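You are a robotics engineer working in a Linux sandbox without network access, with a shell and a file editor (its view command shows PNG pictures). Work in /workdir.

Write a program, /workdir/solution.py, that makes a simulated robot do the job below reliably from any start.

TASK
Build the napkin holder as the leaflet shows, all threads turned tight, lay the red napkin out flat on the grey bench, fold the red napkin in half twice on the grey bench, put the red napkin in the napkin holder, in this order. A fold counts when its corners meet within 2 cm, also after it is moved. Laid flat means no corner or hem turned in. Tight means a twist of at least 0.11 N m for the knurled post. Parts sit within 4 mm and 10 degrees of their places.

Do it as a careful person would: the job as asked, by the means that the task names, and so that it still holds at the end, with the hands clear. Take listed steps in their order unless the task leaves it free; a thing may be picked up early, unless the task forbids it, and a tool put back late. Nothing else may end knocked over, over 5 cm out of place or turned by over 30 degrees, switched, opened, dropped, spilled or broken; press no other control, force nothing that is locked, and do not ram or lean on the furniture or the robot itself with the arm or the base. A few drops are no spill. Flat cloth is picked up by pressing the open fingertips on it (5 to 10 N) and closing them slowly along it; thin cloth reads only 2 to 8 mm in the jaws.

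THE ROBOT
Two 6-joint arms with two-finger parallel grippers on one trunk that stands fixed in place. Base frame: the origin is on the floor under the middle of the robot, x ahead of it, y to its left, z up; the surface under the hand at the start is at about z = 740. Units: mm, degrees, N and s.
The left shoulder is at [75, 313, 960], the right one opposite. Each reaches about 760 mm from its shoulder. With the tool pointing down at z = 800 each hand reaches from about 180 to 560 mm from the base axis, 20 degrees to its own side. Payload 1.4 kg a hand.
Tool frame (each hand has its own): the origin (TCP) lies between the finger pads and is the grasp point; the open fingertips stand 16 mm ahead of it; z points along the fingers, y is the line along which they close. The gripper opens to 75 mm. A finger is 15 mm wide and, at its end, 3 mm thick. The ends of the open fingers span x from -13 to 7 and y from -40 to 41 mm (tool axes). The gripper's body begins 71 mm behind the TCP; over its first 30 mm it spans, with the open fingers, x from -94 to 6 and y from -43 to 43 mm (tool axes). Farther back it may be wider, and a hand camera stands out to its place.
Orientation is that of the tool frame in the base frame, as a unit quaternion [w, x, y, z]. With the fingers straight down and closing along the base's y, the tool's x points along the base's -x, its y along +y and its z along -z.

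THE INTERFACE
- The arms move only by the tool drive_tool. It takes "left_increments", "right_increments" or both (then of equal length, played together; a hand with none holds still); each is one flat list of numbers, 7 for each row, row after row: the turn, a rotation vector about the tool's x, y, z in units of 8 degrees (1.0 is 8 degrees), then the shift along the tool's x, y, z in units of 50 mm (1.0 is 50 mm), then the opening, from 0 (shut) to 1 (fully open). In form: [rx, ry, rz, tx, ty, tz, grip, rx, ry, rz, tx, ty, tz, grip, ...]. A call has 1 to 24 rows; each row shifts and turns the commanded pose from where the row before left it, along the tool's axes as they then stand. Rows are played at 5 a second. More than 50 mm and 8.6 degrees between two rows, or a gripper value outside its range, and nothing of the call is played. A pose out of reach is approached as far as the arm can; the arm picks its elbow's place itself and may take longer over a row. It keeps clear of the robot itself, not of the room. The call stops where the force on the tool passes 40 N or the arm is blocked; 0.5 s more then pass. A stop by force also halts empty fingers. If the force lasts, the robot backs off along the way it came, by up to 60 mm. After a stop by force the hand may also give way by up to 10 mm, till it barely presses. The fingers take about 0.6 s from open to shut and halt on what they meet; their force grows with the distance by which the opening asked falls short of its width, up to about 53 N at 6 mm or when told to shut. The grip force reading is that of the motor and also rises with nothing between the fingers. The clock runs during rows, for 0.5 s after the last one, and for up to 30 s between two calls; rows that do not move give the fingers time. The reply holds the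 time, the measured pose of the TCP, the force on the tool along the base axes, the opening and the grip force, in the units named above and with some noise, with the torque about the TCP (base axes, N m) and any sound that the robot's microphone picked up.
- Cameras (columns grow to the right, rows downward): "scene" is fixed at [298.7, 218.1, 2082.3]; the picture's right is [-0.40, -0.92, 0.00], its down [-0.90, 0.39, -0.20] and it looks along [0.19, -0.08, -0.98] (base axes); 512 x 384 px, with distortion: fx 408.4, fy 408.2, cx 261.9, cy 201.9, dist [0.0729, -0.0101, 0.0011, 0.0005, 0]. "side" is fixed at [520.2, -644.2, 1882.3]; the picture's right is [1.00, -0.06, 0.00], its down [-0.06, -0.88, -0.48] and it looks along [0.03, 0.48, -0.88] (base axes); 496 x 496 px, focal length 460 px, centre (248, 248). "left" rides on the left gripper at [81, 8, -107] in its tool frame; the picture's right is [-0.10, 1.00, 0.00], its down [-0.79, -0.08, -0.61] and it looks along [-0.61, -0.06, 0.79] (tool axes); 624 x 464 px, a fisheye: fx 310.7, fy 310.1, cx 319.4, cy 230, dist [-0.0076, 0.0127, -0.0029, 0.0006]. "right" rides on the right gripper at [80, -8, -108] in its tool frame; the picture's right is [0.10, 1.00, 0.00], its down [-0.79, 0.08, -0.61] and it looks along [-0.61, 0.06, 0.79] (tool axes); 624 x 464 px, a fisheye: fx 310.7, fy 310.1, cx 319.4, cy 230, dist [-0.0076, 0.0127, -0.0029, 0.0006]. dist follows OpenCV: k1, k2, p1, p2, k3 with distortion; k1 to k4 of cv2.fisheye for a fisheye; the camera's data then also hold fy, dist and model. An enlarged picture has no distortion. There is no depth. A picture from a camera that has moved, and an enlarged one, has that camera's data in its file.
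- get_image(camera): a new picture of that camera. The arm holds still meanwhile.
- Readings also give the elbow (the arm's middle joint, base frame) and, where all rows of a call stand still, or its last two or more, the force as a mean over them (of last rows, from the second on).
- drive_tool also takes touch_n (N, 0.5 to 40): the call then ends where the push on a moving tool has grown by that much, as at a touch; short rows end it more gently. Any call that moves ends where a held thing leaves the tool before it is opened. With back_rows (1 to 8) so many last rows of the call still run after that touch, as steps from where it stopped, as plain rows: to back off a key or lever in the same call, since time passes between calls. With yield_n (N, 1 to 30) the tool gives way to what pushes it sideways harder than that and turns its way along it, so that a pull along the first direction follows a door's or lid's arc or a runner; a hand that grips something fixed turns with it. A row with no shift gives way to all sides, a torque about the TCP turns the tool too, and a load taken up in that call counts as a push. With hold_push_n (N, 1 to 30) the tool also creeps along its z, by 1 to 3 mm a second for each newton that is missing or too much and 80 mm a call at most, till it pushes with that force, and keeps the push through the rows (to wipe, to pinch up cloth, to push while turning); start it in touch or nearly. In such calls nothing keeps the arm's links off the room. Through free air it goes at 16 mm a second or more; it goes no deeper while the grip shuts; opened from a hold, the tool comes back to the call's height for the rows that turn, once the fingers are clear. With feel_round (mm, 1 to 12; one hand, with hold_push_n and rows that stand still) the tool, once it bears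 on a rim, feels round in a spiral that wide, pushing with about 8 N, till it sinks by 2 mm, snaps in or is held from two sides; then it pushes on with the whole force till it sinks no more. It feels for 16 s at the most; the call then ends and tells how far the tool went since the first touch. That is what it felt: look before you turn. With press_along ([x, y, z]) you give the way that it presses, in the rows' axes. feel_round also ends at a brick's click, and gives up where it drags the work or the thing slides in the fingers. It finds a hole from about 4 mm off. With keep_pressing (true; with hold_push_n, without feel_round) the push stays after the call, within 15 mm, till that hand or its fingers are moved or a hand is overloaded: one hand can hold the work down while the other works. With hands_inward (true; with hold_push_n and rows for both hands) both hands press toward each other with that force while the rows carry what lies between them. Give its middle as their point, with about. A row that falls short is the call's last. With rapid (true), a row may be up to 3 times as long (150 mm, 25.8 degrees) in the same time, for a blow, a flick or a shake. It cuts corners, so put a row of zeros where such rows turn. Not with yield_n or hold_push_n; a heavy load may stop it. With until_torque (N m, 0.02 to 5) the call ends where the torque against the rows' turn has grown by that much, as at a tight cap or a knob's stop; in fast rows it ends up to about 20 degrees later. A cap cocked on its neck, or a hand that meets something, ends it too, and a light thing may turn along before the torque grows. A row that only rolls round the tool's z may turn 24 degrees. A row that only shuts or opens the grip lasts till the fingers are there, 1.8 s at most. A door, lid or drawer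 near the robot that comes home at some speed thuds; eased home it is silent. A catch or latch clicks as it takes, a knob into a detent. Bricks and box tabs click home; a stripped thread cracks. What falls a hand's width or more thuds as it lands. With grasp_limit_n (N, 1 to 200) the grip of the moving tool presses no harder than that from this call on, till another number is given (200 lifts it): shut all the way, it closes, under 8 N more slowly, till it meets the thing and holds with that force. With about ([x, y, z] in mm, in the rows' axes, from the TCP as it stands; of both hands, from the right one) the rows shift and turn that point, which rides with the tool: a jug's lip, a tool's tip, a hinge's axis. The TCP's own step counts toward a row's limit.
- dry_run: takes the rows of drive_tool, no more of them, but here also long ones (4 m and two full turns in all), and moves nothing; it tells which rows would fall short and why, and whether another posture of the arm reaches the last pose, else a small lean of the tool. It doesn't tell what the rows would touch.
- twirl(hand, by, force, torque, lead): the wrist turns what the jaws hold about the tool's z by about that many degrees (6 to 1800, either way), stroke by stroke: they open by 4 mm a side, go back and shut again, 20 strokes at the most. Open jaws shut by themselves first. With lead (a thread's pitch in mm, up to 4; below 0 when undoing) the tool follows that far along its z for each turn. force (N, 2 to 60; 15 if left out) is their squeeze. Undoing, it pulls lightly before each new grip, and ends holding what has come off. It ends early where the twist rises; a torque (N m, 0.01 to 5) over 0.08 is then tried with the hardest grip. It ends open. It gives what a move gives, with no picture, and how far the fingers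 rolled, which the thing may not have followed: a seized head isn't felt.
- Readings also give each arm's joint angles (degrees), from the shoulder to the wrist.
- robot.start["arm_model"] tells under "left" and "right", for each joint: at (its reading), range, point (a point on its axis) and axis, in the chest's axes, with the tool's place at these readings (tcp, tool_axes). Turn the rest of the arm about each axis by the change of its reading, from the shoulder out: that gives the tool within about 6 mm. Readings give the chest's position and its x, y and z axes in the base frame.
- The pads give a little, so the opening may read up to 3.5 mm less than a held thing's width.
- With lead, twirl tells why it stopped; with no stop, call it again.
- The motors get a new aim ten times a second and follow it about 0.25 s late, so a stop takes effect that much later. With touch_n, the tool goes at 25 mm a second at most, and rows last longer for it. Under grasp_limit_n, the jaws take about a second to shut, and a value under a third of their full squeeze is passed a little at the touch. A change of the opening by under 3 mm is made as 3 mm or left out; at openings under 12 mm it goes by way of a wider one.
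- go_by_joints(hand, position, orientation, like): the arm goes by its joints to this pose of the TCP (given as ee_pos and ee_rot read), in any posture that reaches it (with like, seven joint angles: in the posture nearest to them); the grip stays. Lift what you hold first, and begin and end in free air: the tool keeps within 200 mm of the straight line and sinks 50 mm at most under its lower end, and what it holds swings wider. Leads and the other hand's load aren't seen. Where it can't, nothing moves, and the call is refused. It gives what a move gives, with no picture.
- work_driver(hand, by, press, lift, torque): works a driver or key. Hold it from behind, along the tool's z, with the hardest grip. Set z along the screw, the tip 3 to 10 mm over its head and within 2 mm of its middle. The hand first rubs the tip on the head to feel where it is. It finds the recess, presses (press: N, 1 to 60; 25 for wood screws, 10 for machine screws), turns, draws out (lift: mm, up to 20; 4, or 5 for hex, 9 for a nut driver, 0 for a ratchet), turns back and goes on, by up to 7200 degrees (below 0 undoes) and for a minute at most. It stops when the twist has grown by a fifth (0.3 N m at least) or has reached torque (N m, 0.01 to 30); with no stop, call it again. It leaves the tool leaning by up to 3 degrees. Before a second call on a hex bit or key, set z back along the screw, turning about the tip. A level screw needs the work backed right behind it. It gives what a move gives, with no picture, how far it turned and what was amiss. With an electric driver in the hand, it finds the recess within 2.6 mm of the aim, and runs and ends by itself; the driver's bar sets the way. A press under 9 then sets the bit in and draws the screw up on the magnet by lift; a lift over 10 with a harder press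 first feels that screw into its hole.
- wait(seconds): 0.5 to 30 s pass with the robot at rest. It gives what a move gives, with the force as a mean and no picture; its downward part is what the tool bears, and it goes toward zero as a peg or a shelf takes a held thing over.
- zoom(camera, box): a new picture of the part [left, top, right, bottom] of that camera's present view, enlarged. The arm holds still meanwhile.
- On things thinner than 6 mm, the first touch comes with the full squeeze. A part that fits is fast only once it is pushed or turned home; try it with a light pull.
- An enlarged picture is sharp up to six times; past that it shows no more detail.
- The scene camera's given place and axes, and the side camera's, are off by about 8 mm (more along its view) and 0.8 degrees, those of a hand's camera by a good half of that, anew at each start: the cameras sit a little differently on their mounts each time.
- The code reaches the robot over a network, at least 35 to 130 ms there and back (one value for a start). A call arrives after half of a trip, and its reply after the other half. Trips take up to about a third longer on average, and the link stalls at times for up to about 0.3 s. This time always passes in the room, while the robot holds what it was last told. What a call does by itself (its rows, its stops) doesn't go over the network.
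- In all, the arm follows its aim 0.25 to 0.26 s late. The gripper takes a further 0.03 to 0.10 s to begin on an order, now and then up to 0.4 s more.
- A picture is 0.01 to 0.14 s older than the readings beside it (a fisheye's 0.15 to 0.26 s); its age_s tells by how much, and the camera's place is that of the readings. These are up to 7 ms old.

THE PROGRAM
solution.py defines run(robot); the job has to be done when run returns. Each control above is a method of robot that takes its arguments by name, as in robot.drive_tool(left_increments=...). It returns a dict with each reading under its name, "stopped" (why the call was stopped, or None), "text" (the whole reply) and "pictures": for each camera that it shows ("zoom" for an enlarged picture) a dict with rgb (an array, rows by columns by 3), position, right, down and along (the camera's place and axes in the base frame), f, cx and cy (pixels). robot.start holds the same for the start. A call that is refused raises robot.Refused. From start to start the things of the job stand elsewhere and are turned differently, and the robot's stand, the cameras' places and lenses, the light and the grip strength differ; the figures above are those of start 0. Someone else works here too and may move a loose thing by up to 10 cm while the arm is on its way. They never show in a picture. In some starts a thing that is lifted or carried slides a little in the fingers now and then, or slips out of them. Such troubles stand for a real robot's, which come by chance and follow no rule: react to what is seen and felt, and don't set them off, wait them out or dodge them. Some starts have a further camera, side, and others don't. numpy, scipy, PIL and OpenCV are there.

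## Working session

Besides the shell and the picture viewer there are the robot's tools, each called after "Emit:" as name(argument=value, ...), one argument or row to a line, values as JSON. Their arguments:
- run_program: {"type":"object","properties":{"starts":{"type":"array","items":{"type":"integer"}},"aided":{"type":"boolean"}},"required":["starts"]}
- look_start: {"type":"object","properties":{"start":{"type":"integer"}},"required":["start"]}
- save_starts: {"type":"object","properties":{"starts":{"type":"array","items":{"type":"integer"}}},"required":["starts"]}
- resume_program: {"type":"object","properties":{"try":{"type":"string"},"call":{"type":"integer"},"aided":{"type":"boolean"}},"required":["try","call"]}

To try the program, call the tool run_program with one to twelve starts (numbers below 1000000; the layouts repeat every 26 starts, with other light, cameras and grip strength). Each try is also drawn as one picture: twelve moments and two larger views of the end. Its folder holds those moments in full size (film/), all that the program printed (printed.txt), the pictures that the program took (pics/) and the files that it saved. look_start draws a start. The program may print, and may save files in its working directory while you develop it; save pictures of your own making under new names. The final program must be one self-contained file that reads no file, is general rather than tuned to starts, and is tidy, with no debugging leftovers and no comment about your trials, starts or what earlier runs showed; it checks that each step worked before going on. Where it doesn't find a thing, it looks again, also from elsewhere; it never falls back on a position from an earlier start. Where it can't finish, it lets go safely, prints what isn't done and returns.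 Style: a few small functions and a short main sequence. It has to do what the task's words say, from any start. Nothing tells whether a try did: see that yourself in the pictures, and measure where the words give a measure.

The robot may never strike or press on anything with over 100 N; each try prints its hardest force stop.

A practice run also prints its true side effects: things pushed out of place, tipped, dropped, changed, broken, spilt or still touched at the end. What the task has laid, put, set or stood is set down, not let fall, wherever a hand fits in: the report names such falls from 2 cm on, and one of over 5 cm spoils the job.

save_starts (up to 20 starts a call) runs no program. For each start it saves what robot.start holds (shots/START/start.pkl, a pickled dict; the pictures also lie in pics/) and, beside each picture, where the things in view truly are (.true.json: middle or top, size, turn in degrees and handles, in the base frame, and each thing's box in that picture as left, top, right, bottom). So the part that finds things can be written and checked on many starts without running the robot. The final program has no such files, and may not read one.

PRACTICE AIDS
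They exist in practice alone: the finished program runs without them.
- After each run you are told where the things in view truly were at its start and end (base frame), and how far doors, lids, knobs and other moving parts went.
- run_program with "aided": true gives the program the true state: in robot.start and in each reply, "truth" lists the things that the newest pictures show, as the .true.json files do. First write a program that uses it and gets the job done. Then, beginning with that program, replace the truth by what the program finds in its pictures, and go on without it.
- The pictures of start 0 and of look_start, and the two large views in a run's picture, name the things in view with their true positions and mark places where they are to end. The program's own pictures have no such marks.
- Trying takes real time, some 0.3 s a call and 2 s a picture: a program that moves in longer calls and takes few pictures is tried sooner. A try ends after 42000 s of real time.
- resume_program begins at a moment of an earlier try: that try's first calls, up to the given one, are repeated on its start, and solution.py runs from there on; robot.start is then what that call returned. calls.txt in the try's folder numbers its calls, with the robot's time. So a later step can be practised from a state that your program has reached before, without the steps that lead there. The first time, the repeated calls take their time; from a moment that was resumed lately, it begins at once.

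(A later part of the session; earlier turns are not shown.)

```bash
cd /workdir && cat dev/m.sh dev/vc.py dev/util.py && ls runs | head -45 | tr '\n' ' ' && ls runs/019_start2 runs/018_start2 runs/017_start2 | head -80 && ls cache
```

```text
#!/bin/bash
# m.sh RUN cols size names... : montage with equal tile height; name@ = plan view of cloth
python3 - "$@" <<'PY'
import sys,os; sys.path.insert(0,'/workdir/dev')
from vc import *
run,cols,size=sys.argv[1],int(sys.argv[2]),int(sys.argv[3]); ims=[];lab=[]
for n in sys.argv[4:]:
    if '_start' in n: run=n; continue
    if not os.path.exists(f'/workdir/runs/{run}/{n.rstrip("@")}.png'): continue
    if n.endswith('@'):
        c=cl(run,n[:-1]); im=drawcloth(c,c.tc,1,30); n+=' %.2f'%c.open
    else: im=np.array(Image.open(f'/workdir/runs/{run}/{n}.png').convert('RGB'))
    k=size/max(im.shape[:2]); ims.append(cv2.resize(im,None,fx=k,fy=k,interpolation=cv2.INTER_AREA)); lab.append(run.split('start')[1]+' '+n)
mont(ims or [np.zeros((9,9,3),np.uint8)],'/workdir/a.png',cols,1,lab or [''])
PY
from util import *
class Rm: pass
def cl(run,name):
    v=kept(run,name); r=Rm(); r.grey=v.grey; c=Cloth(r,v); c.tc=(np.array(v.truth[0]['own_corners'])+v.off)[:,:2] if v.truth else []; c.open=v.truth[0]['lies_open'] if v.truth else 0
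    return c
if __name__=='__main__':
    cols=int(sys.argv[1]); sc=float(sys.argv[2]); ims=[];lab=[]
    for a in sys.argv[3:]:
        if '_start' in a: run=a; continue
        try: c=cl(run,a)
        except FileNotFoundError: continue
        ims.append(drawcloth(c,c.tc,sc,30)); lab.append(f'{run[4:]} {a} {c.open} {np.sqrt(c.area):.0f}')
    mont(ims,'a.png',cols,1,lab)
import json,pickle,sys
sys.path.insert(0,'/workdir/dev')
from lib import *
from PIL import Image
from mont import mont
np.set_printoptions(precision=2,suppress=True,linewidth=170)
def loadpic(path):
    d=json.load(open(path.replace('.png','.json'))); d['rgb']=np.array(Image.open(path).convert('RGB')); return View(d)
def calls(run):
    f=open(f'/workdir/runs/{run}/calls.pkl','rb'); out=[]
    while True:
        try: out.append(pickle.load(f))
        except EOFError: return out
def save(p,rgb): Image.fromarray(rgb).save(p)
def shot(i): return pickle.load(open(f'/workdir/shots/{i}/start.pkl','rb'))
def truth(i): return json.load(open(f'/workdir/shots/{i}/pics/000_scene.true.json'))['things']
def readpose(r,h):
    w,x,y,z=r[h+'_ee_rot']; return pose(r[h+'_ee_pos'],Rotation.from_quat([x,y,z,w]).as_matrix())
def draw(sights,scale=1,crop=False):
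    v=sights[0].view; im=cv2.resize(v.rgb,None,fx=scale,fy=scale,interpolation=cv2.INTER_CUBIC); U=[]
    for s in sights:
        p=s.contour(4.0)[0]; U.append(v.pixels(p))
        for u in v.pixels(p): cv2.circle(im,tuple(int(a*16) for a in (u+.5)*scale-.5),12,(255,0,255),-1,cv2.LINE_AA,4)
        if hasattr(s,'rays'):
            ok=np.abs(s.misses())<2.5*s.noise
            for u,o in zip(v.pixels(s.rays),ok): cv2.circle(im,tuple(int(a*16) for a in (u+.5)*scale-.5),12,(0,255,0) if o else (255,0,0),-1,cv2.LINE_AA,4)
    if crop and len(np.concatenate(U)):
        U=np.concatenate(U)*scale; a=np.maximum(U.min(0)-25,0).astype(int); b=(U.max(0)+25).astype(int); im=im[a[1]:b[1],a[0]:b[0]]
    return im
def handviews(run):
    """(hand, view, last reading) for each hand picture"""
    out=[];last=None
    for n,a,r in calls(run):
        if 'left_ee_pos' in r: last=r
        if n=='get_image' and a['camera'] in('left','right'): out.append((a['camera'],View(r['pictures'][a['camera']]),last))
    return out
def sildist(solids,T,rays):
    d=[(rays@s.placed(T).outline()[2].T).max(1) for s in solids if s.look]
    return np.min(d,0)
def refine_shape(P,sigma,groups,iters=3):
    """groups: list of (unknowns,[(sight,shapefn)]); joint GN with Schur complement"""
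    P0=P.copy();P=P.copy()
    for it in range(iters):
        A=np.diag(1/sigma**2);b=(P-P0)/sigma**2;keep=[];allr=[]
        for us,ss in groups:
            def f(P): return np.concatenate([sildist(fn(P),s.relation(),s.rays)*s.view.focal[0]/s.noise for s,fn in ss])
            r=f(P);allr.append(r);w=1/(1+(r/2)**2)**2
            Jp=np.array([(f(P+0.02*e)-r)/0.02 for e in np.eye(len(P))]);Ju=[]
            for u in us:
                for k in range(6):
                    u.step[k]+=.005;Ju.append((f(P)-r)/.005);u.step[k]-=.005
            Ju=np.array(Ju);st=np.concatenate([u.step for u in us])
            C=np.linalg.inv((Ju*w)@Ju.T+np.eye(len(st)));B=(Jp*w)@Ju.T;g=(Ju*w)@r+st
            A+=(Jp*w)@Jp.T-B@C@B.T;b+=(Jp*w)@r-B@C@g;keep.append((us,C,B,g))
        dP=-np.linalg.solve(A,b);P+=dP
        for us,C,B,g in keep:
            for u,d in zip(us,(-C@(g+B.T@dP)).reshape(-1,6)): u.step+=d
        print('med',np.median(np.abs(np.concatenate(allr))),P)
    return P
def kept(run,name):
    v=object.__new__(View); v.__dict__=pickle.load(open(f'/workdir/runs/{run}/{name}.pk','rb')); v.tones={}; return v
def loadck(run,n):
    import lib
    class U(pickle.Unpickler):
        def persistent_load(s,i): return None if i=='robot' else getattr(lib,i[2:])
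    return U(open(f'/workdir/runs/{run}/ck_{n}.pkl','rb')).load()[:2]
def drawcloth(c,extra=(),scale=1.0,pad=40):
    im=c.plan.rgb.copy(); P=lambda p: tuple(int(round(v)) for v in c.plan.cells(p)[::-1])
    for p in c.outline[::3]: im[P(p)[::-1]]=(255,255,0)
    for t in c.tips():
        p,d,a=t[:3]; cv2.line(im,P(p),P(p+20*d),(0,0,255),1); cv2.putText(im,'%d'%a,P(p-18*d),0,.4,(0,0,0),1)
    for i,p in enumerate(extra): cv2.circle(im,P(p),4,(0,255,0),1); cv2.putText(im,str(i),P(p),0,.45,(0,255,255),1)
    u=c.plan.cells(c.outline); a=np.maximum(u.min(0)-pad,0).astype(int); b=(u.max(0)+pad).astype(int)
    return cv2.resize(im[a[0]:b[0],a[1]:b[1]],None,fx=scale,fy=scale,interpolation=cv2.INTER_CUBIC)
def ck(run,n):
    room=loadck(run,n)[0]
    for p in room.parts: p.kind={'post':POST,'rail':RAIL}.get(p.kind.name,PLATE)
    return room
003_start0 004_start0 005_start1 005_start12 005_start7 006_start1 006_start7 007_start0 007_start18 007_start21 008_start0 009_start0 010_start0 011_start0 012_start0 012_start13 012_start2 012_start9 013_start0 013_start13 013_start2 014_start2 015_start2 016_start2 017_start2 018_start2 019_start2 020_start2 021_start2 022_start2 023_start2 024_start2 025_start2 026_start2 027_start2 028_start2 029_start2 030_start2 031_start2 032_start2 033_start2 034_start2 035_start2 036_start2 037_start2 runs/017_start2:
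Ac.pk
Ac.png
Ad.pk
Ad.png
Bc.pk
Bc.png
Bd.pk
Bd.png
Cc.pk
Cc.png
Cd.pk
Cd.png
Dc.pk
Dc.png
Dd.pk
Dd.png
Ec.pk
Ec.png
Ed.pk
Ed.png
Fc.pk
Fc.png
Fd.pk
Fd.png
Gc.pk
Gc.png
Gd.pk
Gd.png
Hc.pk
Hc.png
Hd.pk
Hd.png
calls.pkl
calls.txt
film
film.png
log.txt
pics
printed.txt
solution.py

runs/018_start2:
P0a.pk
P0a.png
P0b.pk
P0b.png
P0c.pk
P0c.png
Q0a.pk
Q0a.png
Q0b.pk
Q0b.png
Q0c.pk
Q0c.png
calls.pkl
calls.txt
ck_101.pkl
ck_108.pkl
ck_109.pkl
ck_117.pkl
ck_87.pkl
film
film.png
log.txt
pics
printed.txt
s1.pk
s1.png
s2.pk
s2.png
s3.pk
s3.png
side.pk
side.png
solution.py

runs/019_start2:
calls.pkl
calls.txt
0.pkl
1.pkl
10.pkl
11.pkl
12.pkl
13.pkl
14.pkl
15.pkl
16.pkl
17.pkl
18.pkl
19.pkl
2.pkl
20.pkl
21.pkl
22.pkl
23.pkl
24.pkl
25.pkl
3.pkl
4.pkl
5.pkl
6.pkl
7.pkl
8.pkl
9.pkl
```

```bash
cd /workdir && cat tests/cloth2.py tests/cloth3.py tests/hang.py | cut -c1-260
```

```text
def run(robot):
    robot = _Log(robot)
    room, _ = restore(robot, '010_start0', 76); rig = room.rig
    R, L = rig.right, rig.left
    L.follow(L.arc(upright(L, np.array([610., 110, 1170]), yaw_of(L.aim))))
    tow(rig, {L: [(590, 110, 1110), (260, 110, 770)]})
    clock(room, 'laid'); print(L.width)
    let_go(room, L); park(room, L, R)
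    c = see(room, 'laid'); tc, o = true_corners(room); print(tc, o, c.area)
    checkpoint(room, 'laid')
def lane(room):
    h = carry(room.holder, HOLDER[0].points)[:, 1].max(); b = carry(room.board, BOARD[0].points)[:, 1].min()
    return carry(room.bench, (-BENCH_SIZE[0] / 2, 0, 0))[0], (h + b) / 2
def choose(room, c, opening):
    rig = room.rig; opts = {h: [] for h in rig.hands}
    for t in c.tips():
        if t[2] < 35: continue
        p, across = pinch_places(c, t, opening)
        for h in rig.hands:
            tools = pinch_poses(h, p, across)
            if len(tools): tools = tools[room.clearance(h, tools, opening, other=False) > -3]
            if len(tools):
                cost = 200 * (1 + tools[:, 2, 2]) - 8 * (tools[:, :2, 0] @ t[1])
                opts[h].append((t, tools[cost.argmin()], cost.min()))
    best = None
    for (a, ta, ca), (b, tb, cb) in itertools.product(opts[rig.left], opts[rig.right]):
        d = a[0] - b[0]
        if norm(d) < 130 or d[1] < -0.25 * norm(d): continue
        if room.clearance(rig.left, [ta], opening, other=tb)[0] < -3: continue
        side = (c.outline - a[0]) @ unit([-d[1], d[0]])
        score = min(norm(d), 370) - 2.0 * (abs(a[2] - 88) + abs(b[2] - 88)) - ca - cb - 1.5 * min(side.max(), -side.min())
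        if best is None or score > best[0]: best = (score, a, b, ta, tb)
    return best
def run(robot):
    robot = _Log(robot)
    room = surveyed(robot); rig = room.rig
    R, L = rig.right, rig.left
    front, yc = lane(room); opening = 40
    for k in range(4):
        park(room, L, R)
        c = see(room, f'r{k}'); tc, o = true_corners(room); clock(room, f'round {k} open {o} side {np.sqrt(c.area):.0f}')
        checkpoint(room, f'r{k}')
        if o > 0.93 or k == 3: break
        score, a, b, ta, tb = choose(room, c, opening)
        print('   tips', a[0], round(a[2]), norm(tc[:, :2] - a[0]).min().round(), b[0], round(b[2]), norm(tc[:, :2] - b[0]).min().round())
        for h, t in ((L, ta), (R, tb)): pinch(room, h, t, opening, 7, 4)
        sweep(rig, {h: [moved(h.aim, 70 * Z)] for h in rig.hands}, 20); resync(L, R)
        print('   widths', L.width, R.width)
        d = norm(at(L.pose) - at(R.pose)); x0 = max(front + 30, 260)
        way = at(L.pose) - at(R.pose); mid = (at(L.pose) + at(R.pose)) / 2
        ways = {h: [] for h in rig.hands}
        for s in np.linspace(0, 1, 7)[1:]:
            w = turn(Z, heading(way) + s * wrap(90 - heading(way)))[:3, 0] * d / 2
            m = mid + s * (np.array([x0 + 40, yc, 1140]) - mid)
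            for h in rig.hands: ways[h].append(m + h.side * w)
        tow(rig, ways, {h: yaw_of(h.aim) + np.clip(wrap(90 - heading(way)), -95 + h.side * h.joints(h.aim)[5] * -1, 95 - h.side * h.joints(h.aim)[5]) * 0 for h in rig.hands})
        span = stretch(rig, 500) if min(L.width, R.width) > 0.25 else d
        keep(rig.picture('side'), f'side{k}')
        H = 370
        tow(rig, {h: [(x0 + u, yc + h.side * span / 2, BENCH_Z + v) for u, v in ((-20, H + 25), (0.4 * H, 0.65 * H), (0.8 * H, 0.25 * H), (H + 10, 15))] for h in rig.hands})
        print('   widths', L.width, R.width)
        let_go(room, L, R)
@guard
def run(robot):
    room = surveyed(robot); rig = room.rig
    R, L = rig.right, rig.left
    park(room, L, R)
    c = see(room, 'r0'); tc, o = true_corners(room)
    t = min(c.tips(), key=lambda t: norm(t[0] - tc[3][:2])); opening = 34
    p, across = pinch_places(c, t, opening)
    tools = pinch_poses(L, p, across); tools = tools[room.clearance(L, tools, opening) > -3]
    tool = tools[(200 * (1 + tools[:, 2, 2]) - 8 * (tools[:, :2, 0] @ t[1])).argmin()]
    print('inset', norm(p - t[0]), 'x inward', tool[:2, 0] @ t[1], L.joints(tool))
    pinch(room, L, tool, opening, 7, 4); keep(L.picture(), 'shut')
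    L.nudge(70 * Z, 20); resync(L); keep(L.picture(), 'lifted'); print('width', L.width)
    top = np.array([430., 20, 1290])
    tow(rig, {L: [at(L.aim) + 150 * Z, top]}, step=40); robot.wait(seconds=1.0)
    tc, o = true_corners(room); say('width', L.width, (tc - at(L.pose)).round().tolist()); clock(room, 'top')
    checkpoint(room, 'hang')
    for i, a in enumerate((0, 45, 90, 135)):
        v = look_at(room, R, np.array([430, 20, 960.]), 380, along=turn(Z, a)[:3, 0], lowest=830); v.tc = tc; keep(v, f'v{i}')
    keep(rig.overview(), 'scene')
```

```bash
cd /workdir && ls runs/012_start2 runs/013_start2 runs/013_start0 runs/014_start2 runs/015_start2 runs/016_start2 runs/019_start2 runs/012_start0 runs/012_start9 runs/012_start13 runs/013_start13| grep -E "png|:" | tr '\n' ' '; bash dev/m.sh 012_start0 5 330 r0@ r1@ r2@ r3@ 012_start2 r0@ r1@ r2@ r3@ 012_start9 r0@ r1@ r2@ r3@ 012_start13 r0@ r1@ r2@ r3@
```

```text
runs/012_start0: film.png r0.png runs/012_start13: film.png r0.png r1.png side0.png runs/012_start2: film.png r0.png runs/012_start9: film.png r0.png runs/013_start0: film.png lifted.png r0.png shut.png runs/013_start13: film.png lifted.png r0.png shut.png runs/013_start2: film.png lifted.png r0.png scene.png shut.png v0.png v1.png v2.png v3.png runs/014_start2: film.png g1a.png g1b.png v0.png v1.png v2.png v3.png runs/015_start2: film.png flat.png g1a.png g1b.png g2a.png g2b.png side.png v0.png v1.png v2.png v3.png runs/016_start2: Aa.png Ab.png Ac.png Ad.png Ba.png Bb.png Bc.png Bd.png Ca.png Cb.png Cd.png Da.png Db.png Dd.png Ea.png Eb.png Ed.png film.png runs/019_start2: film.png l0.png l1.png p.png r0.png r1.png s3.png side.png 
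```

View /workdir/a.png

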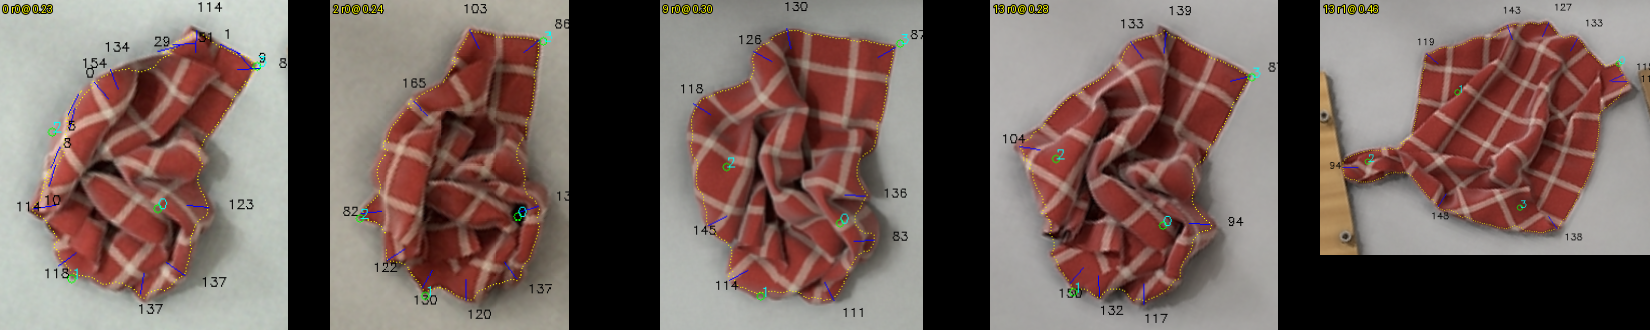

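```bash
cd /workdir && bash dev/m.sh 013_start2 4 460 v0 v1 v2 v3 014_start2 v0 v1 v2 v3 015_start2 v0 v1 side flat; cat runs/014_start2/printed.txt runs/015_start2/printed.txt | cut -c1-220 | head -40; sed -n '/^def run/,$p' runs/015_start2/solution.py | cut -c1-220 | tail -45
```

```text
g1 0.0
[[-24.0, 127.0, -545.0], [1.0, 89.0, -544.0], [27.0, 181.0, -536.0], [32.0, 161.0, -536.0]]
EXC ValueError('attempt to get argmin of an empty sequence') ['run:1213', 'run:1241', 'grab:1224']
g1 1.6
[[10.0, 15.0, -285.0], [-9.0, 6.0, -18.0], [17.0, 39.0, -212.0], [43.0, 64.0, -381.0]]
g2 0.0
g2 2.1
span 345.74982459484664
(array([[387.7, 108.5, 741. ],
       [711.7, -62.5, 750. ],
       [544.7, 199.5, 742. ],
       [486.7, 282.5, 743. ]]), 0.59)
def run(robot):
    room, _ = restore(robot, '013_start2', 18); rig = room.rig
    R, L = rig.right, rig.left
    tc, _ = true_corners(room); k = tc[:, 2].argmin()
    grab(room, R, k, 1, 'g1')
    tow(rig, {L: [at(L.aim) + [0, 120, -150]]}, pitch=None); L.jaws(40); L.go(L.aim @ shift(z=-50))
    travel(room, L, rest_pose(L))
    tow(rig, {R: [(430, -20, 1290)]}, {R: (90, 0)}, step=40); robot.wait(seconds=1.0)
    tc, _ = true_corners(room); say((tc - at(R.pose)).round().tolist()); clock(room, 'hang'); checkpoint(room, 'hang')
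    for i, a in enumerate((0, -45, -90, -135)):
        v = look_at(room, L, np.array([430, -20, 980.]), 380, along=turn(Z, a)[:3, 0], lowest=830); v.tc = tc; keep(v, f'v{i}')
    axis = at(R.pose); j = max(((k + 1) % 4, (k + 3) % 4), key=lambda j: (tc[j] - axis) @ [-0.7, 0.7, 0])
    inward = unit((axis - tc[j]) * [1, 1, 0])
    grab(room, L, j, 0, 'g2', 50)
    front, yc = lane(room); x0 = max(front + 30, 260)
    tow(rig, {h: [(x0 + 40, yc + h.side * 140, 1150)] for h in rig.hands}, {h: (90, 0) for h in rig.hands})
    span = stretch(rig, 400); say('span', span); keep(rig.picture('side'), 'side'); checkpoint(room, 'stretched')
    H = 370
    tow(rig, {h: [(x0 + u, yc + h.side * span / 2, 756 + v) for u, v in ((-20, H + 15), (0.4 * H, 0.65 * H), (0.8 * H, 0.25 * H), (H + 10, 15))] for h in rig.hands})
    let_go(room, L, R); park(room, L, R)
    c = see(room, 'flat'); say(true_corners(room)); checkpoint(room, 'flat'); clock(room, 'end')
```

View /workdir/a.png

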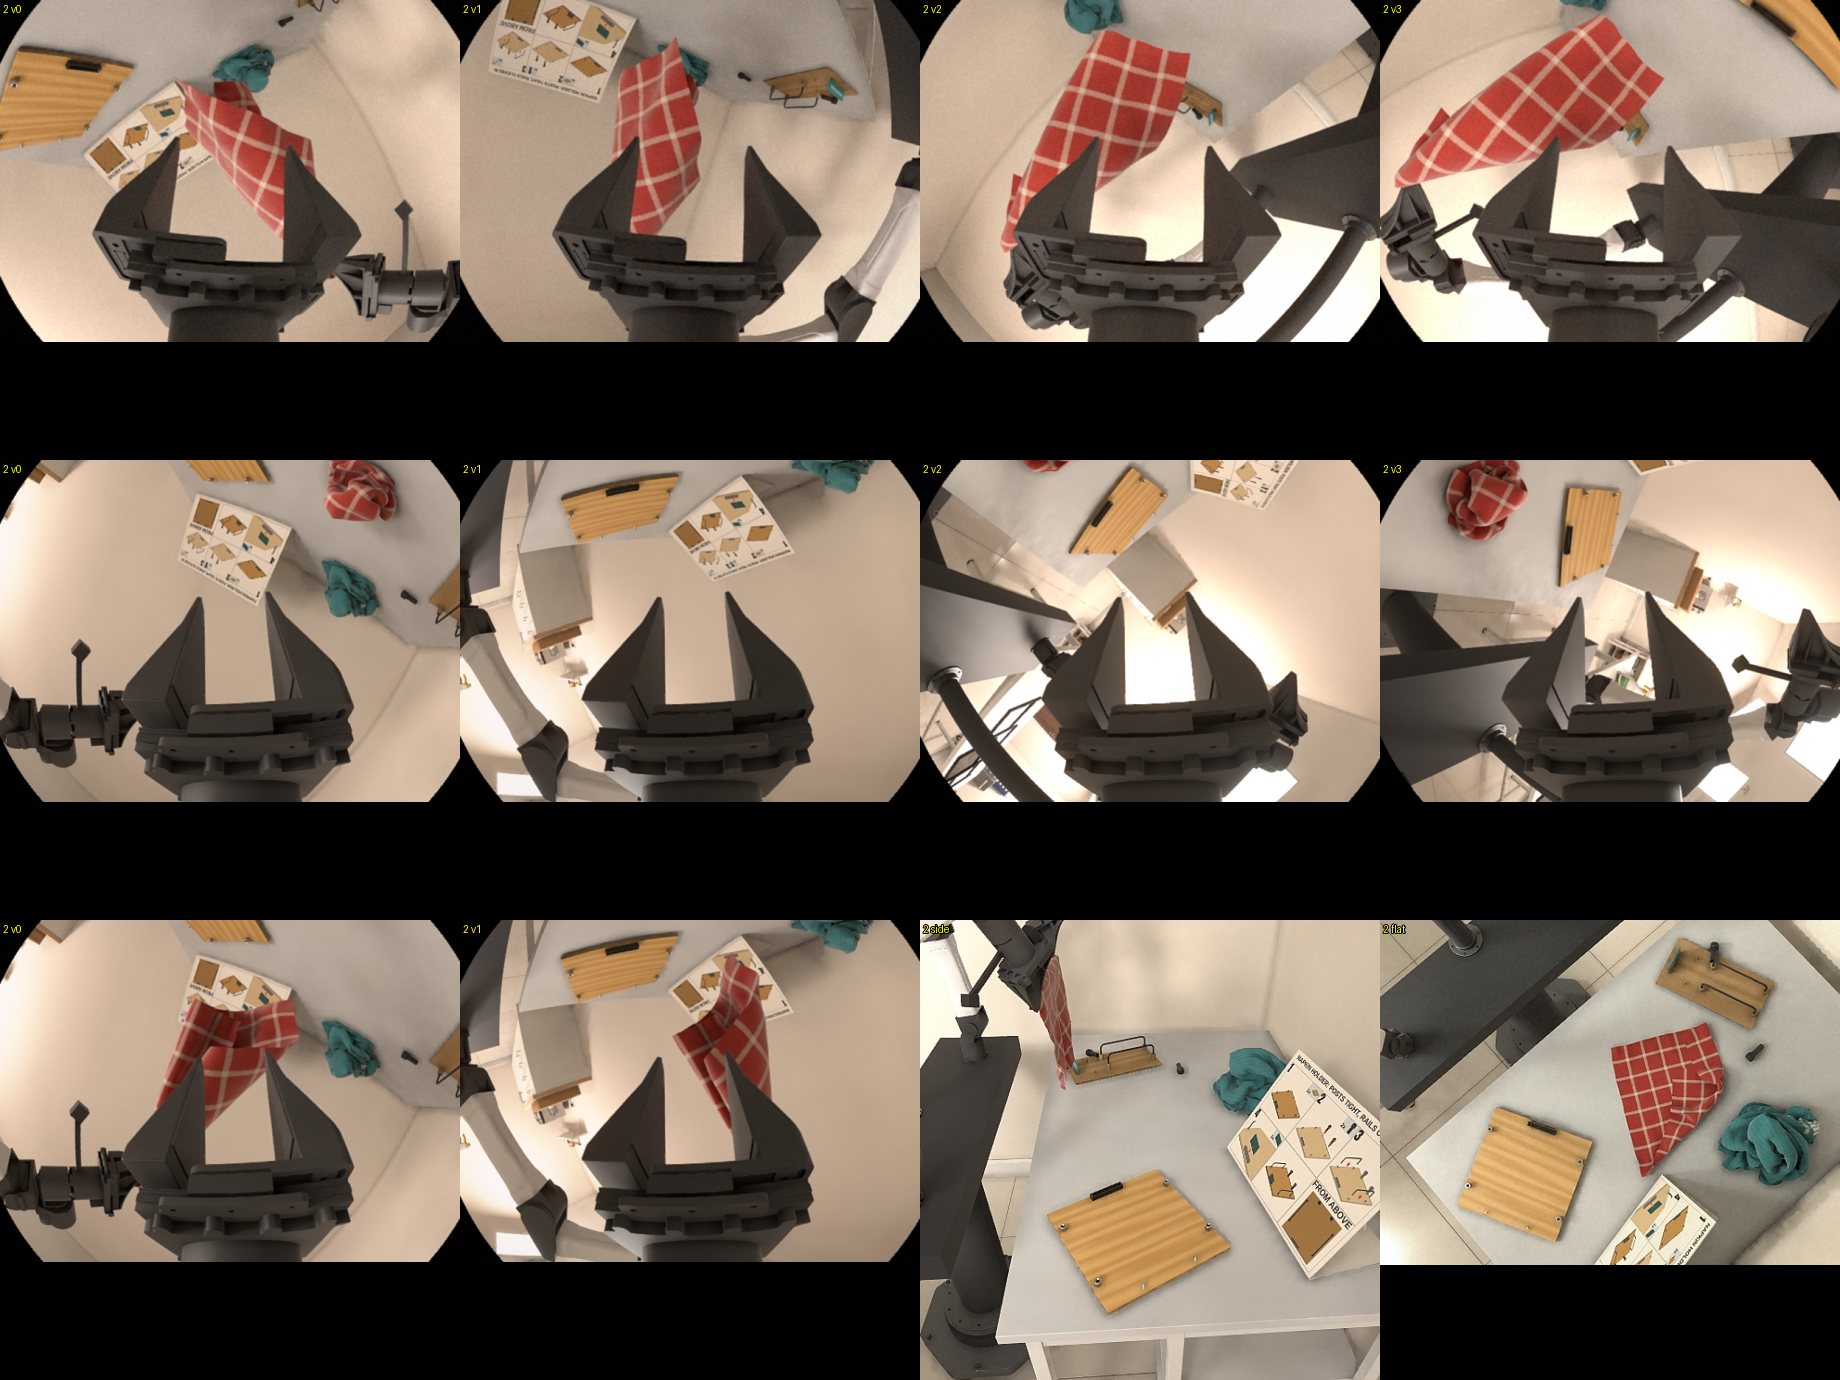

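```bash
cd /workdir && grep -h stretch runs/015_start2/log.txt runs/027_start2/log.txt runs/026_start2/log.txt runs/019_start2/log.txt runs/012_start13/*.txt| cut -c1-120 | head -50; sed -n '/^class Plan/,/^def disc/p' src/*.py | head -60; grep -n "^def \|^class " src/a_vision.py src/d_survey.py src/e_parts.py src/f_assemble.py | cut -d: -f3- | tr '\n' ' '; cat dev/layouts.py; bash dev/m.sh 030_start2 3 620 s3@ 031_start2 fold1@ 019_start2 s3@
```

```text
      stretch [312.  309.4] -2.599999966632193 3.50000001575702 2.1 1.6
      stretch [336.  330.1] -1.4999999925849317 2.2000000083419518 2.1 1.6
      stretch [360.  346.5] -3.799999986096747 3.300000017610787 2.1 1.6
      stretch [384.  358.9] -0.8000000231720883 4.200000005561301 2.1 1.6
[checkpoint stretched: call 61]
      stretch [362.  365.2] -2.799999950570727 3.4000000378957744 1.8 1.8
      stretch [371.  367.3] -2.2999999752853633 2.8000000428387017 1.8 1.8
      stretch [221.9 204.2] -0.358173285689362 4.51867675259669 2.0 2.8
      stretch [245.9 228. ] -1.0821935526842 -1.5385520726567758 2.0 2.8
      stretch [269.9 250.5] 0.7643612007359081 7.5131986171095635 2.0 2.8
      stretch [293.9 263.2] -3.9139623934148706 5.5987143297120445 2.0 2.8
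class Plan:
    """A picture redrawn as seen from straight above, for one height."""

    def __init__(self, view, z, low, high, cell):
        self.low, self.cell = np.array(low[:2], float), cell
        self.points = np.dstack(np.meshgrid(np.arange(low[0], high[0], cell), np.arange(low[1], high[1], cell), [z], indexing="ij"))
        pixels = view.project(self.points)
        self.seen = view.inside(pixels)
        self.rgb = sample(view.rgb, pixels)
        self.logs = np.log(cv2.GaussianBlur(self.rgb.astype(np.float32), (0, 0), 0.8) + 20)

    def cells(self, points):
        return (np.asarray(points)[..., :2] - self.low) / self.cell

    def place(self, cells):
        return self.low + np.asarray(cells) * self.cell


def best_rectangle(plan, score, half, band, yaws):
    """The flat pose of the rectangle that has the highest scores just inside and the lowest just outside."""
    span = int((norm(half) + band) / plan.cell) + 1
    grid = np.dstack(np.mgrid[-span:span + 1, -span:span + 1]) * plan.cell
    best = (-np.inf, None)
    for yaw in yaws:
        over = (np.abs(grid @ turn(Z, yaw)[:2, :2]) - half).max(-1)
        kernel = np.float32(-np.sign(over) * (np.abs(over) < band))
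        match = cv2.filter2D(np.float32(score * plan.seen), -1, kernel, borderType=cv2.BORDER_CONSTANT)
        cell = np.unravel_index(match.argmax(), match.shape)
        if match[cell] > best[0]:
            best = (match[cell], flat_pose(*plan.place(cell), yaw))
    return best[1]


def within(points, centre, half):
    return (np.abs(carry(inv(centre), points)[..., :2]) < half).all(-1)


def find_bench(view):
    """The bench is a cooler grey than the walls and the floor."""
    plan = Plan(view, BENCH_Z, (-300, -1400), (1400, 1000), 10.0)
    light, warmth = plan.logs.mean(-1), plan.logs[..., 0] - plan.logs[..., 2]
    plain = plan.seen & (light > np.median(light[plan.seen]) - 0.45) & (np.abs(warmth - np.median(warmth[plan.seen])) < 0.2)
    around = ndimage.uniform_filter(warmth * plain, 21) / np.maximum(ndimage.uniform_filter(1.0 * plain, 21), 1e-3)
    return best_rectangle(plan, np.clip(around - warmth, -0.03, 0.03) * plain, BENCH_SIZE / 2, 50, range(-60, 61, 3))


def bench_colours(plan, bench):
    """Redness, yellowness and lightness, relative to the bench's grey."""
    logs = plan.logs - np.median(plan.logs[plan.seen & within(plan.points, bench, BENCH_SIZE / 2)], axis=0)
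    return logs[..., 0] - logs[..., 1], logs[..., 1] - logs[..., 2], logs.mean(-1)


def own_hand(view, camera):
    """The looking hand, as a screen that hides things."""
    return [(camera[:1], gripper(view.width))] if view.hand else []


def oriented(view, guess, turns, mark, look, before):
    """Of the turns of a board that look alike, the one nearest to how it stood, or with its mark where the picture has it."""
    options = [guess @ turn(Z, a) for a in turns]
class Solid: def box(x, y, z): def rod(a, b, radius, sides=20): def tone(view, look): class Unknown: def resolve(chain): class Sight: def fit(sights, unknowns, reaches): def trace(sights, name): class Plan: def best_rectangle(plan, score, half, band, yaws): def within(points, centre, half): def find_bench(view): def bench_colours(plan, bench): def own_hand(view, camera): def oriented(view, guess, turns, mark, look, before): def sight_boards(room): def find_boards(room): def calibrate_mount(hand, views): class Calibration: def varied_lookouts(room, hand, point, distances, count): def survey(room): def grips_along(place, width, spins=(0,), leans=(0,), depth=4.0): class Kind: def post_kind(): def rail_wire(): def rail_kind(): def plate_kind(): class Part: def list_parts(room): def shaded(plan, view, balls): def bench_plan(room, view, z, cell): def disc(radius): def heap_blocks(plan, mask, height): def find_clutter(room): def template(kind, lying, ray, cell): def likeness(room, plan, look): def spots(room, part, view): def bedded(room, kind, where): def screens(room, view, camera, but): def outskirts(part, margin): def enlarge(room, view, part, margin): def match(room, part, near, mm, degrees, axes=np.eye(4)): def measure(room, part, view, mm, degrees, axes=np.eye(4), least=0.62): def sight_board(room, view): def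 right_way_up(view, plate): def spot(room, part, view, whole): def search(room, part): def place_holder(room, seen): def place_board(room, board): def relocate(room): def backed(tools, by): def seat_margins(room, part, grips): def seating_grips(room, part): def gaps_beside(kind, grasp, width, numbers): def plan_meeting(room, giver, part, grasp, width, numbers, merits): def pick_margins(room, hand, part, without=()): def choose_pick(room, hand, part, wanted): def run_in(hand, tool, opening): def close_on(room, hand, part, number, opening): def lift_out(room, hand, part, in_stands): def swung(rail, view): def check_grasp(room, hand): def grounded(room, part, view): def look_closely(room, part, view): def take(room, hand, part, number, opening): def pick_up(room, part): def first_to_take(room, part): def release(room, hand, spare=10.0): def put_down(room, hand): def pass_on(room, part): def sight_holder(room, view, hiding=(), reaches=NEAR_SEARCH): def watch(room, part, seat): def sight_seat(room, part): def held_well(hand): def over_seat(room, part): def hover(room, part, seat, height): def probes(kind): def push_in(room, part, seat, depth): def stands_in(room, part): def strokes(hand, seat): def screw_on(room, part, seat): def click_in(room, part, seat): def slot_in(room, part, seat): def workable(room, holder, spare): def dragged(holder, point, by): def plan_drag(room): def drag_holder(room): def fit_step(room, part): def find_again(room, part): def persist(room, what, step, recover, most=10): def build_holder(room): from util import *
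def layout(i):
    T={}
    for cam in ('scene','side'):
        for t in json.load(open(f'/workdir/shots/{i}/pics/000_{cam}.true.json'))['things']:
            T.setdefault(t['name'],[]); 
            if not any(np.allclose(u.get('centre',u.get('top')),t.get('centre',t.get('top')),atol=1) and u.keys()==t.keys() for u in T[t['name']]): T[t['name']].append(t)
    return T
if __name__=='__main__':
    T=layout(2)
    for k,v in T.items():
        for t in v: print({a:b for a,b in t.items() if a!='box'})
class FakeRobot:
    def __init__(s,i): s.start=shot(i)
def true_room(i):
    T=layout(i); room=Room(FakeRobot(i)); g=lambda n,k='centre': [t for t in T[n] if k in t][0]
    b=g('grey bench','top'); room.bench=flat_pose(*b['top'][:2],b['yaw']+90)
    h=g('napkin holder'); room.holder=flat_pose(*h['centre'][:2],h['yaw']); b=g('rail board'); room.board=flat_pose(*b['centre'][:2],b['yaw'])
    room.T=T
    return room
def free_floor(room,points):
    """distance of bench points from holder, board and bench edges / far zone"""
    p=np.c_[points[...,:2].reshape(-1,2),np.full(points[...,0].size,745.)]
    d=[Block(room.holder,(HOLDER_HALF,HOLDER_HALF,99)).distance(p),Block(room.board,(*BOARD_HALF,99)).distance(p)]
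    x=carry(inv(room.bench),p)[:,0]+395
    return np.min(d+[x,490-x],0).reshape(points.shape[:-1])
```

View /workdir/a.png

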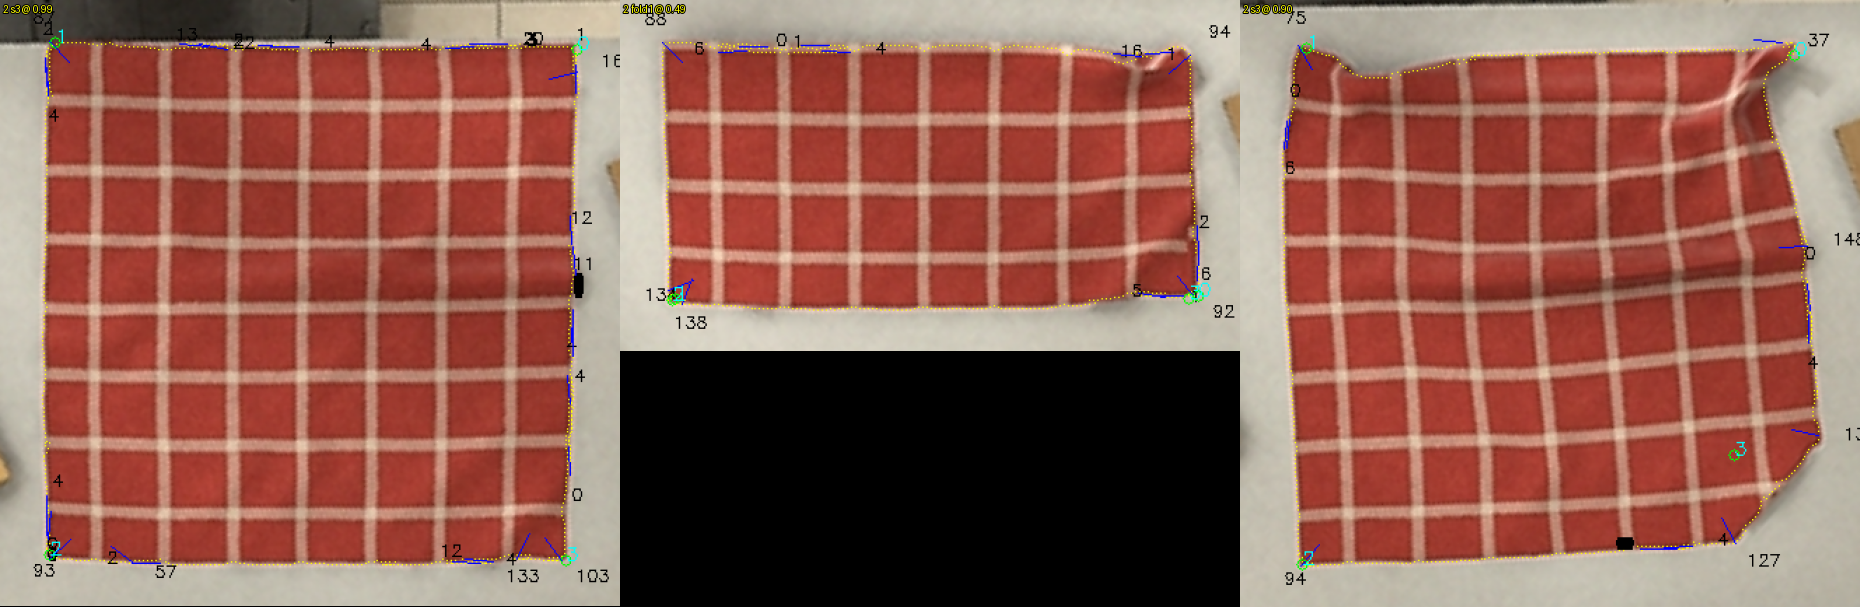

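```bash
cd /workdir && sed -n '/^def heap_blocks/,/^def template/p' src/e_parts.py; sed -n '/^def bench_plan/,/^def disc/p' src/e_parts.py; sed -n '/^def workable/,$p' src/f_assemble.py; cat > dev/lanes.py <<'E'
from layouts import *
for i in range(26):
    r=true_room(i); T=r.T
    front=carry(r.bench,(-395,0,0))[0]
    h=carry(r.holder,HOLDER[0].points)[:,1].max(); b=carry(r.board,BOARD[0].points)[:,1].min()
    posts=[np.round(t['centre'][:2]).astype(int).tolist() for t in T['knurled post'] if 'centre' in t][:2]
    oth=[(k[:7],np.round(v[0]['centre'][:2]).astype(int).tolist()) for k,v in T.items() if ('shirt' in k or 'leaf' in k) and 'centre' in v[0]]
    print(i,int(front),'lane',int(h),int(b),int(b-h),'posts',posts,oth)
E
cd dev && python3 lanes.py
```

```text
def heap_blocks(plan, mask, height):
    """Boxes round the large patches of a mask."""
    mask = cv2.morphologyEx(cv2.morphologyEx(np.uint8(mask), cv2.MORPH_CLOSE, disc(16 / plan.cell)), cv2.MORPH_OPEN, disc(20 / plan.cell))
    blocks = []
    for contour in cv2.findContours(mask, cv2.RETR_EXTERNAL, cv2.CHAIN_APPROX_SIMPLE)[0]:
        if cv2.contourArea(contour) * plan.cell ** 2 > 6000:
            middle, size, angle = cv2.minAreaRect(np.float32(plan.place(contour[:, 0, ::-1])))
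            blocks.append(Block(flat_pose(*middle, angle), (*(np.array(size) / 2 - 25), height - 30), 30))
    return blocks


def find_clutter(room):
    """Note the napkin's heap and whatever else stands on the bench as obstacles."""
    plan = bench_plan(room, room.rig.overview(), BENCH_Z, 5.0)
    room.grey = np.median(plan.logs[plan.seen], 0)
    red, yellow, light = bench_colours(plan, room.bench)
    rough = ndimage.maximum_filter(light, 3) - ndimage.minimum_filter(light, 3)
    free = ndimage.binary_erosion(plan.seen, iterations=4) & ~within(plan.points, room.holder, HOLDER_HALF + 15)
    free &= ~within(plan.points, room.board, BOARD_HALF + 15)
    napkin, teal = free & (red > 0.3) & (red > 1.8 * yellow), free & (red < -0.2)
    others = free & ((np.hypot(red, yellow) > 0.2) | (rough > 0.22)) & ~ndimage.binary_dilation(napkin | teal, iterations=5)
    room.heap = heap_blocks(plan, napkin, 34)
    room.clutter = heap_blocks(plan, teal, 90) + heap_blocks(plan, others, 280)


def template(kind, lying, ray, cell):
def bench_plan(room, view, z, cell):
    """A plan of the bench top, in which what the arms hide counts as unseen."""
    corners = carry(room.bench, box(*np.outer(BENCH_SIZE / 2, (-1, 1)), (0,)))
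    shown = view.on_level(box((0, view.size[0] - 1), (0, view.size[1] - 1), (0,))[:, :2], z) if view.hand is None else corners
    plan = Plan(view, z, np.maximum(corners.min(0), shown.min(0)), np.minimum(corners.max(0), shown.max(0)), cell)
    arms = np.concatenate([arm_balls(hand, hand.pose) for hand in room.rig.hands if hand is not view.hand])
    plan.seen &= within(plan.points, room.bench, BENCH_SIZE / 2 - 4) & ~shaded(plan, view, arms)
    return plan


def disc(radius):
def workable(room, holder, spare):
    """Whether the right hand reaches all the empty seats of the holder at this pose, with some mm to spare."""
    hand = room.rig.right
    holder = moved(holder, spare * unit((at(holder) - shoulder(hand.side)) * [1, 1, 0]))
    for part in room.parts:
        if part.kind is POST and not part.fast:
            if len(strokes(hand, holder @ part.seat)) < 8:
                return False
        elif not part.fast:
            tools = ((holder @ part.seat @ part.kind.turns)[:, None] @ part.kind.grips[:part.kind.last]).reshape(-1, 4, 4)
            good = (np.minimum(hand.slack(tools), hand.slack(moved(tools, 45 * Z))) > 3) & (tools[:, 2, 2] < -0.7)
            if not np.any(good & (trunk_gap(hand, tools, hand_balls(16)) > 5)):
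                return False
    return True


def dragged(holder, point, by):
    """Where the holder ends when one point of it is dragged."""
    lever = point - at(holder)
    swing = np.degrees(np.cross(lever, by)[2] / (lever[:2] @ lever[:2] + 170 ** 2))
    return pose(point + by) @ turn(Z, swing) @ pose(-point) @ holder


def plan_drag(room):
    """The socket grip, in the holder's frame, and the shortest drag that bring the holder within reach."""
    hand = room.rig.right
    sockets = box((-SOCKET_X, SOCKET_X), (-SOCKET_Y, SOCKET_Y), (HOLDER_TOP + 4,))
    for far, way, socket in itertools.product(range(20, 181, 15), (180, 160, 200, 140, 220, 120, 240, 100, 260, 80, 280, 0), sockets):
        by = far * turn(Z, way)[:3, 0]
        holder = dragged(room.holder, carry(room.holder, socket), by)
        rim = carry(holder, box(*[np.linspace(-HOLDER_HALF, HOLDER_HALF, 5)] * 2, (8,)))
        if within(rim, room.bench, BENCH_SIZE / 2 + 25).all() and all(block.distance(rim).min() > -10 for block in room.heap) and workable(room, holder, 22):
            tools = pose(carry(room.holder, socket)) @ attitudes((0, 15)) @ shift(z=-16)
            slack = np.min([hand.slack(t) for t in (tools, backed(tools, LOOK_BACK), moved(tools, by), moved(backed(tools, 45), by))], 0)
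            tools = tools[slack > 4]
            tools = tools[room.clearance(hand, tools, 32, other=False) > 1] if len(tools) else tools
            if len(tools):
                inward = unit(at(room.holder) - carry(room.holder, socket))
                return inv(room.holder) @ tools[np.argmax(-tools[:, :3, 0] @ inward - 10 * tools[:, 2, 2])], by
    raise Failed("the holder cannot be brought within reach")


def drag_holder(room):
    """Pull the holder nearer by one of its sockets."""
    hand = room.rig.right
    grip, by = plan_drag(room)
    print("   drag", at(grip), by)
    travel(room, hand, backed(room.holder @ grip, LOOK_BACK), 50)
    tool = sight_holder(room, hand.picture())[0].value @ grip
    run_in(hand, tool, 32)
    if 11 < hand.jaws(0) < 20:
        for goal in hand.line(moved(hand.pose, by), 20, hand.pose) + [moved(hand.pose, by)]:
            hand.go(hand.corrected(goal, 0.9, 70), 12)
        place_holder(room, dragged(room.holder, carry(tool, (0, 0, 16)), (at(hand.pose) - at(tool)) * [1, 1, 0]))
        hand.go(hand.pose)
    release(room, hand, 16)
    hand.go(backed(hand.aim, 30), opening=50)
    sight_holder(room, hand.picture(), reaches=WIDE_SEARCH)


def fit_step(room, part):
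    """Take the next step with a part, from whichever hand has it."""
    left, right = room.rig.hands
    if not workable(room, room.holder, -4 if right.part or left.part else 4):
        if right.part:
            put_down(room, right)
        drag_holder(room)
    elif not left.part and not right.part:
        pick_up(room, first_to_take(room, part))
    elif part not in (left.part, right.part):
        put_down(room, left if left.part else right)
    elif left.part:
        pass_on(room, part)
    elif not held_well(right):
        put_down(room, right)
    else:
        room.rig.heard = ""
        part.fast = {POST: screw_on, RAIL: click_in, PLATE: slot_in}[part.kind](room, part, over_seat(room, part))
        place_holder(room, room.holder)
    return part.fast


def find_again(room, part):
    """Look anew at the bench and at the part; a held one that gives trouble is laid down, to be taken afresh."""
    relocate(room)
    for hand in room.rig.hands:
        if hand.part and check_grasp(room, hand) and room.mishaps % 3:
            return
        if hand.part:
            return put_down(room, hand)
    search(room, part)


def persist(room, what, step, recover, most=10):
    """Take steps till one tells that the thing is done; after a mishap, recover first."""
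    room.mishaps, amiss = 0, False
    for _ in range(3 * most):
        try:
            if amiss:
                recover()
            amiss = False
            if step():
                return
        except Mishap as mishap:
            print(f"Trying again: {mishap}.")
            room.mishaps, amiss = room.mishaps + 1, True
        if room.mishaps > most:
            break
        checkpoint(room, what)
    raise Failed(f"I could not {what}")


def build_holder(room):
    """Fit the parts in the leaflet's order."""
    list_parts(room)
    for part in room.parts[:2]:
        persist(room, "find both posts", lambda: search(room, part) or True, lambda: relocate(room), 3)
    for part in room.parts:
        persist(room, f"fit a {part.kind.name}", lambda: fit_step(room, part), lambda: find_again(room, part))
0 253 lane -94 304 398 posts [[588, 343], [347, 472]] []
1 203 lane -70 300 371 posts [[364, 348], [311, 574]] []
2 253 lane -108 315 424 posts [[388, 492], [673, 387]] []
3 253 lane -167 254 421 posts [[647, 407], [386, 378]] []
4 203 lane -242 244 487 posts [[305, 249], [445, 208]] []
5 303 lane -173 335 508 posts [[640, 336], [488, 532]] []
6 153 lane -231 196 428 posts [[372, 245], [231, 359]] []
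7 153 lane -101 304 406 posts [[431, 280], [402, 241]] []
8 203 lane -168 336 505 posts [[356, 544], [406, 316]] []
9 153 lane -209 217 427 posts [[395, 349], [515, 385]] []
10 203 lane -210 229 439 posts [[399, 236], [513, 241]] []
11 303 lane -296 179 475 posts [[527, 320], [341, 263]] []
12 203 lane -121 299 420 posts [[474, 325], [360, 364]] []
13 253 lane -102 261 364 posts [[559, 469], [415, 379]] []
14 203 lane -102 325 428 posts [[289, 495], [457, 323]] []
15 253 lane -194 209 403 posts [[370, 302], [531, 365]] []
16 303 lane -294 221 516 posts [[608, 300], [441, 125]] []
17 203 lane -21 390 411 posts [[270, 379], [377, 469]] []Traceback (most recent call last):
  File "/workdir/dev/lanes.py", line 3, in <module>
    r=true_room(i); T=r.T
  File "/workdir/dev/layouts.py", line 18, in true_room
    h=g('napkin holder'); room.holder=flat_pose(*h['centre'][:2],h['yaw']); b=g('rail board'); room.board=flat_pose(*b['centre'][:2],b['yaw'])
                                                                              ~^^^^^^^^^^^^^^
  File "/workdir/dev/layouts.py", line 16, in <lambda>
    T=layout(i); room=Room(FakeRobot(i)); g=lambda n,k='centre': [t for t in T[n] if k in t][0]
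                                                                             ~^^^
KeyError: 'rail board'
```

```bash
cd /workdir && cat > dev/built.py <<'E'
from util import *
import glob,re
BUILT={4:('052',464),2:('052',459),13:('052',575),0:('052',519),20:('053',463),1:('053',576),3:('053',849),5:('053',507),6:('053',549),9:('050',498),10:('054',470),12:('054',478),17:('054',527),22:('054',558),23:('055',605),25:('055',568),15:('056',430),11:('057',477),7:('057',486),8:('058',581),14:('058',984),19:('058',589),16:('058',553),21:('058',492),24:('058',490)}
def built(i):
    r,n=BUILT[i]; room=ck(f'{r}_start{i}',n); room.mishaps=0; room.chance=np.random.default_rng(0); return room
def floor_map(room,k=0.35):
    pts=np.dstack(np.meshgrid(np.arange(100,950,1/k),np.arange(-760,720,1/k),[745.],indexing='ij'))
    im=np.full(pts.shape,255,np.uint8); im[within(pts,room.bench,BENCH_SIZE/2)]=200
    im[within(pts,room.holder,HOLDER_HALF)]=(220,170,90); im[within(pts,room.board,BOARD_HALF)]=(200,150,70)
    for b in room.heap: im[b.distance(pts)<0]=(220,90,90)
    for b in room.clutter: im[b.distance(pts)<0]=(60,160,160) if b.half[2]<100 else (90,90,200)
    for x in (270,640): im[int((x-100)*k)]=0
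    return im
if __name__=='__main__':
    ims=[];lab=[]
    for i in sorted(BUILT):
        try: ims.append(floor_map(built(i),0.25)); lab.append(str(i))
        except Exception as e: print(i,repr(e))
    mont(ims,'/workdir/a.png',5,1,lab)
E
cd dev && python3 built.py
```

```text
(no output)
```

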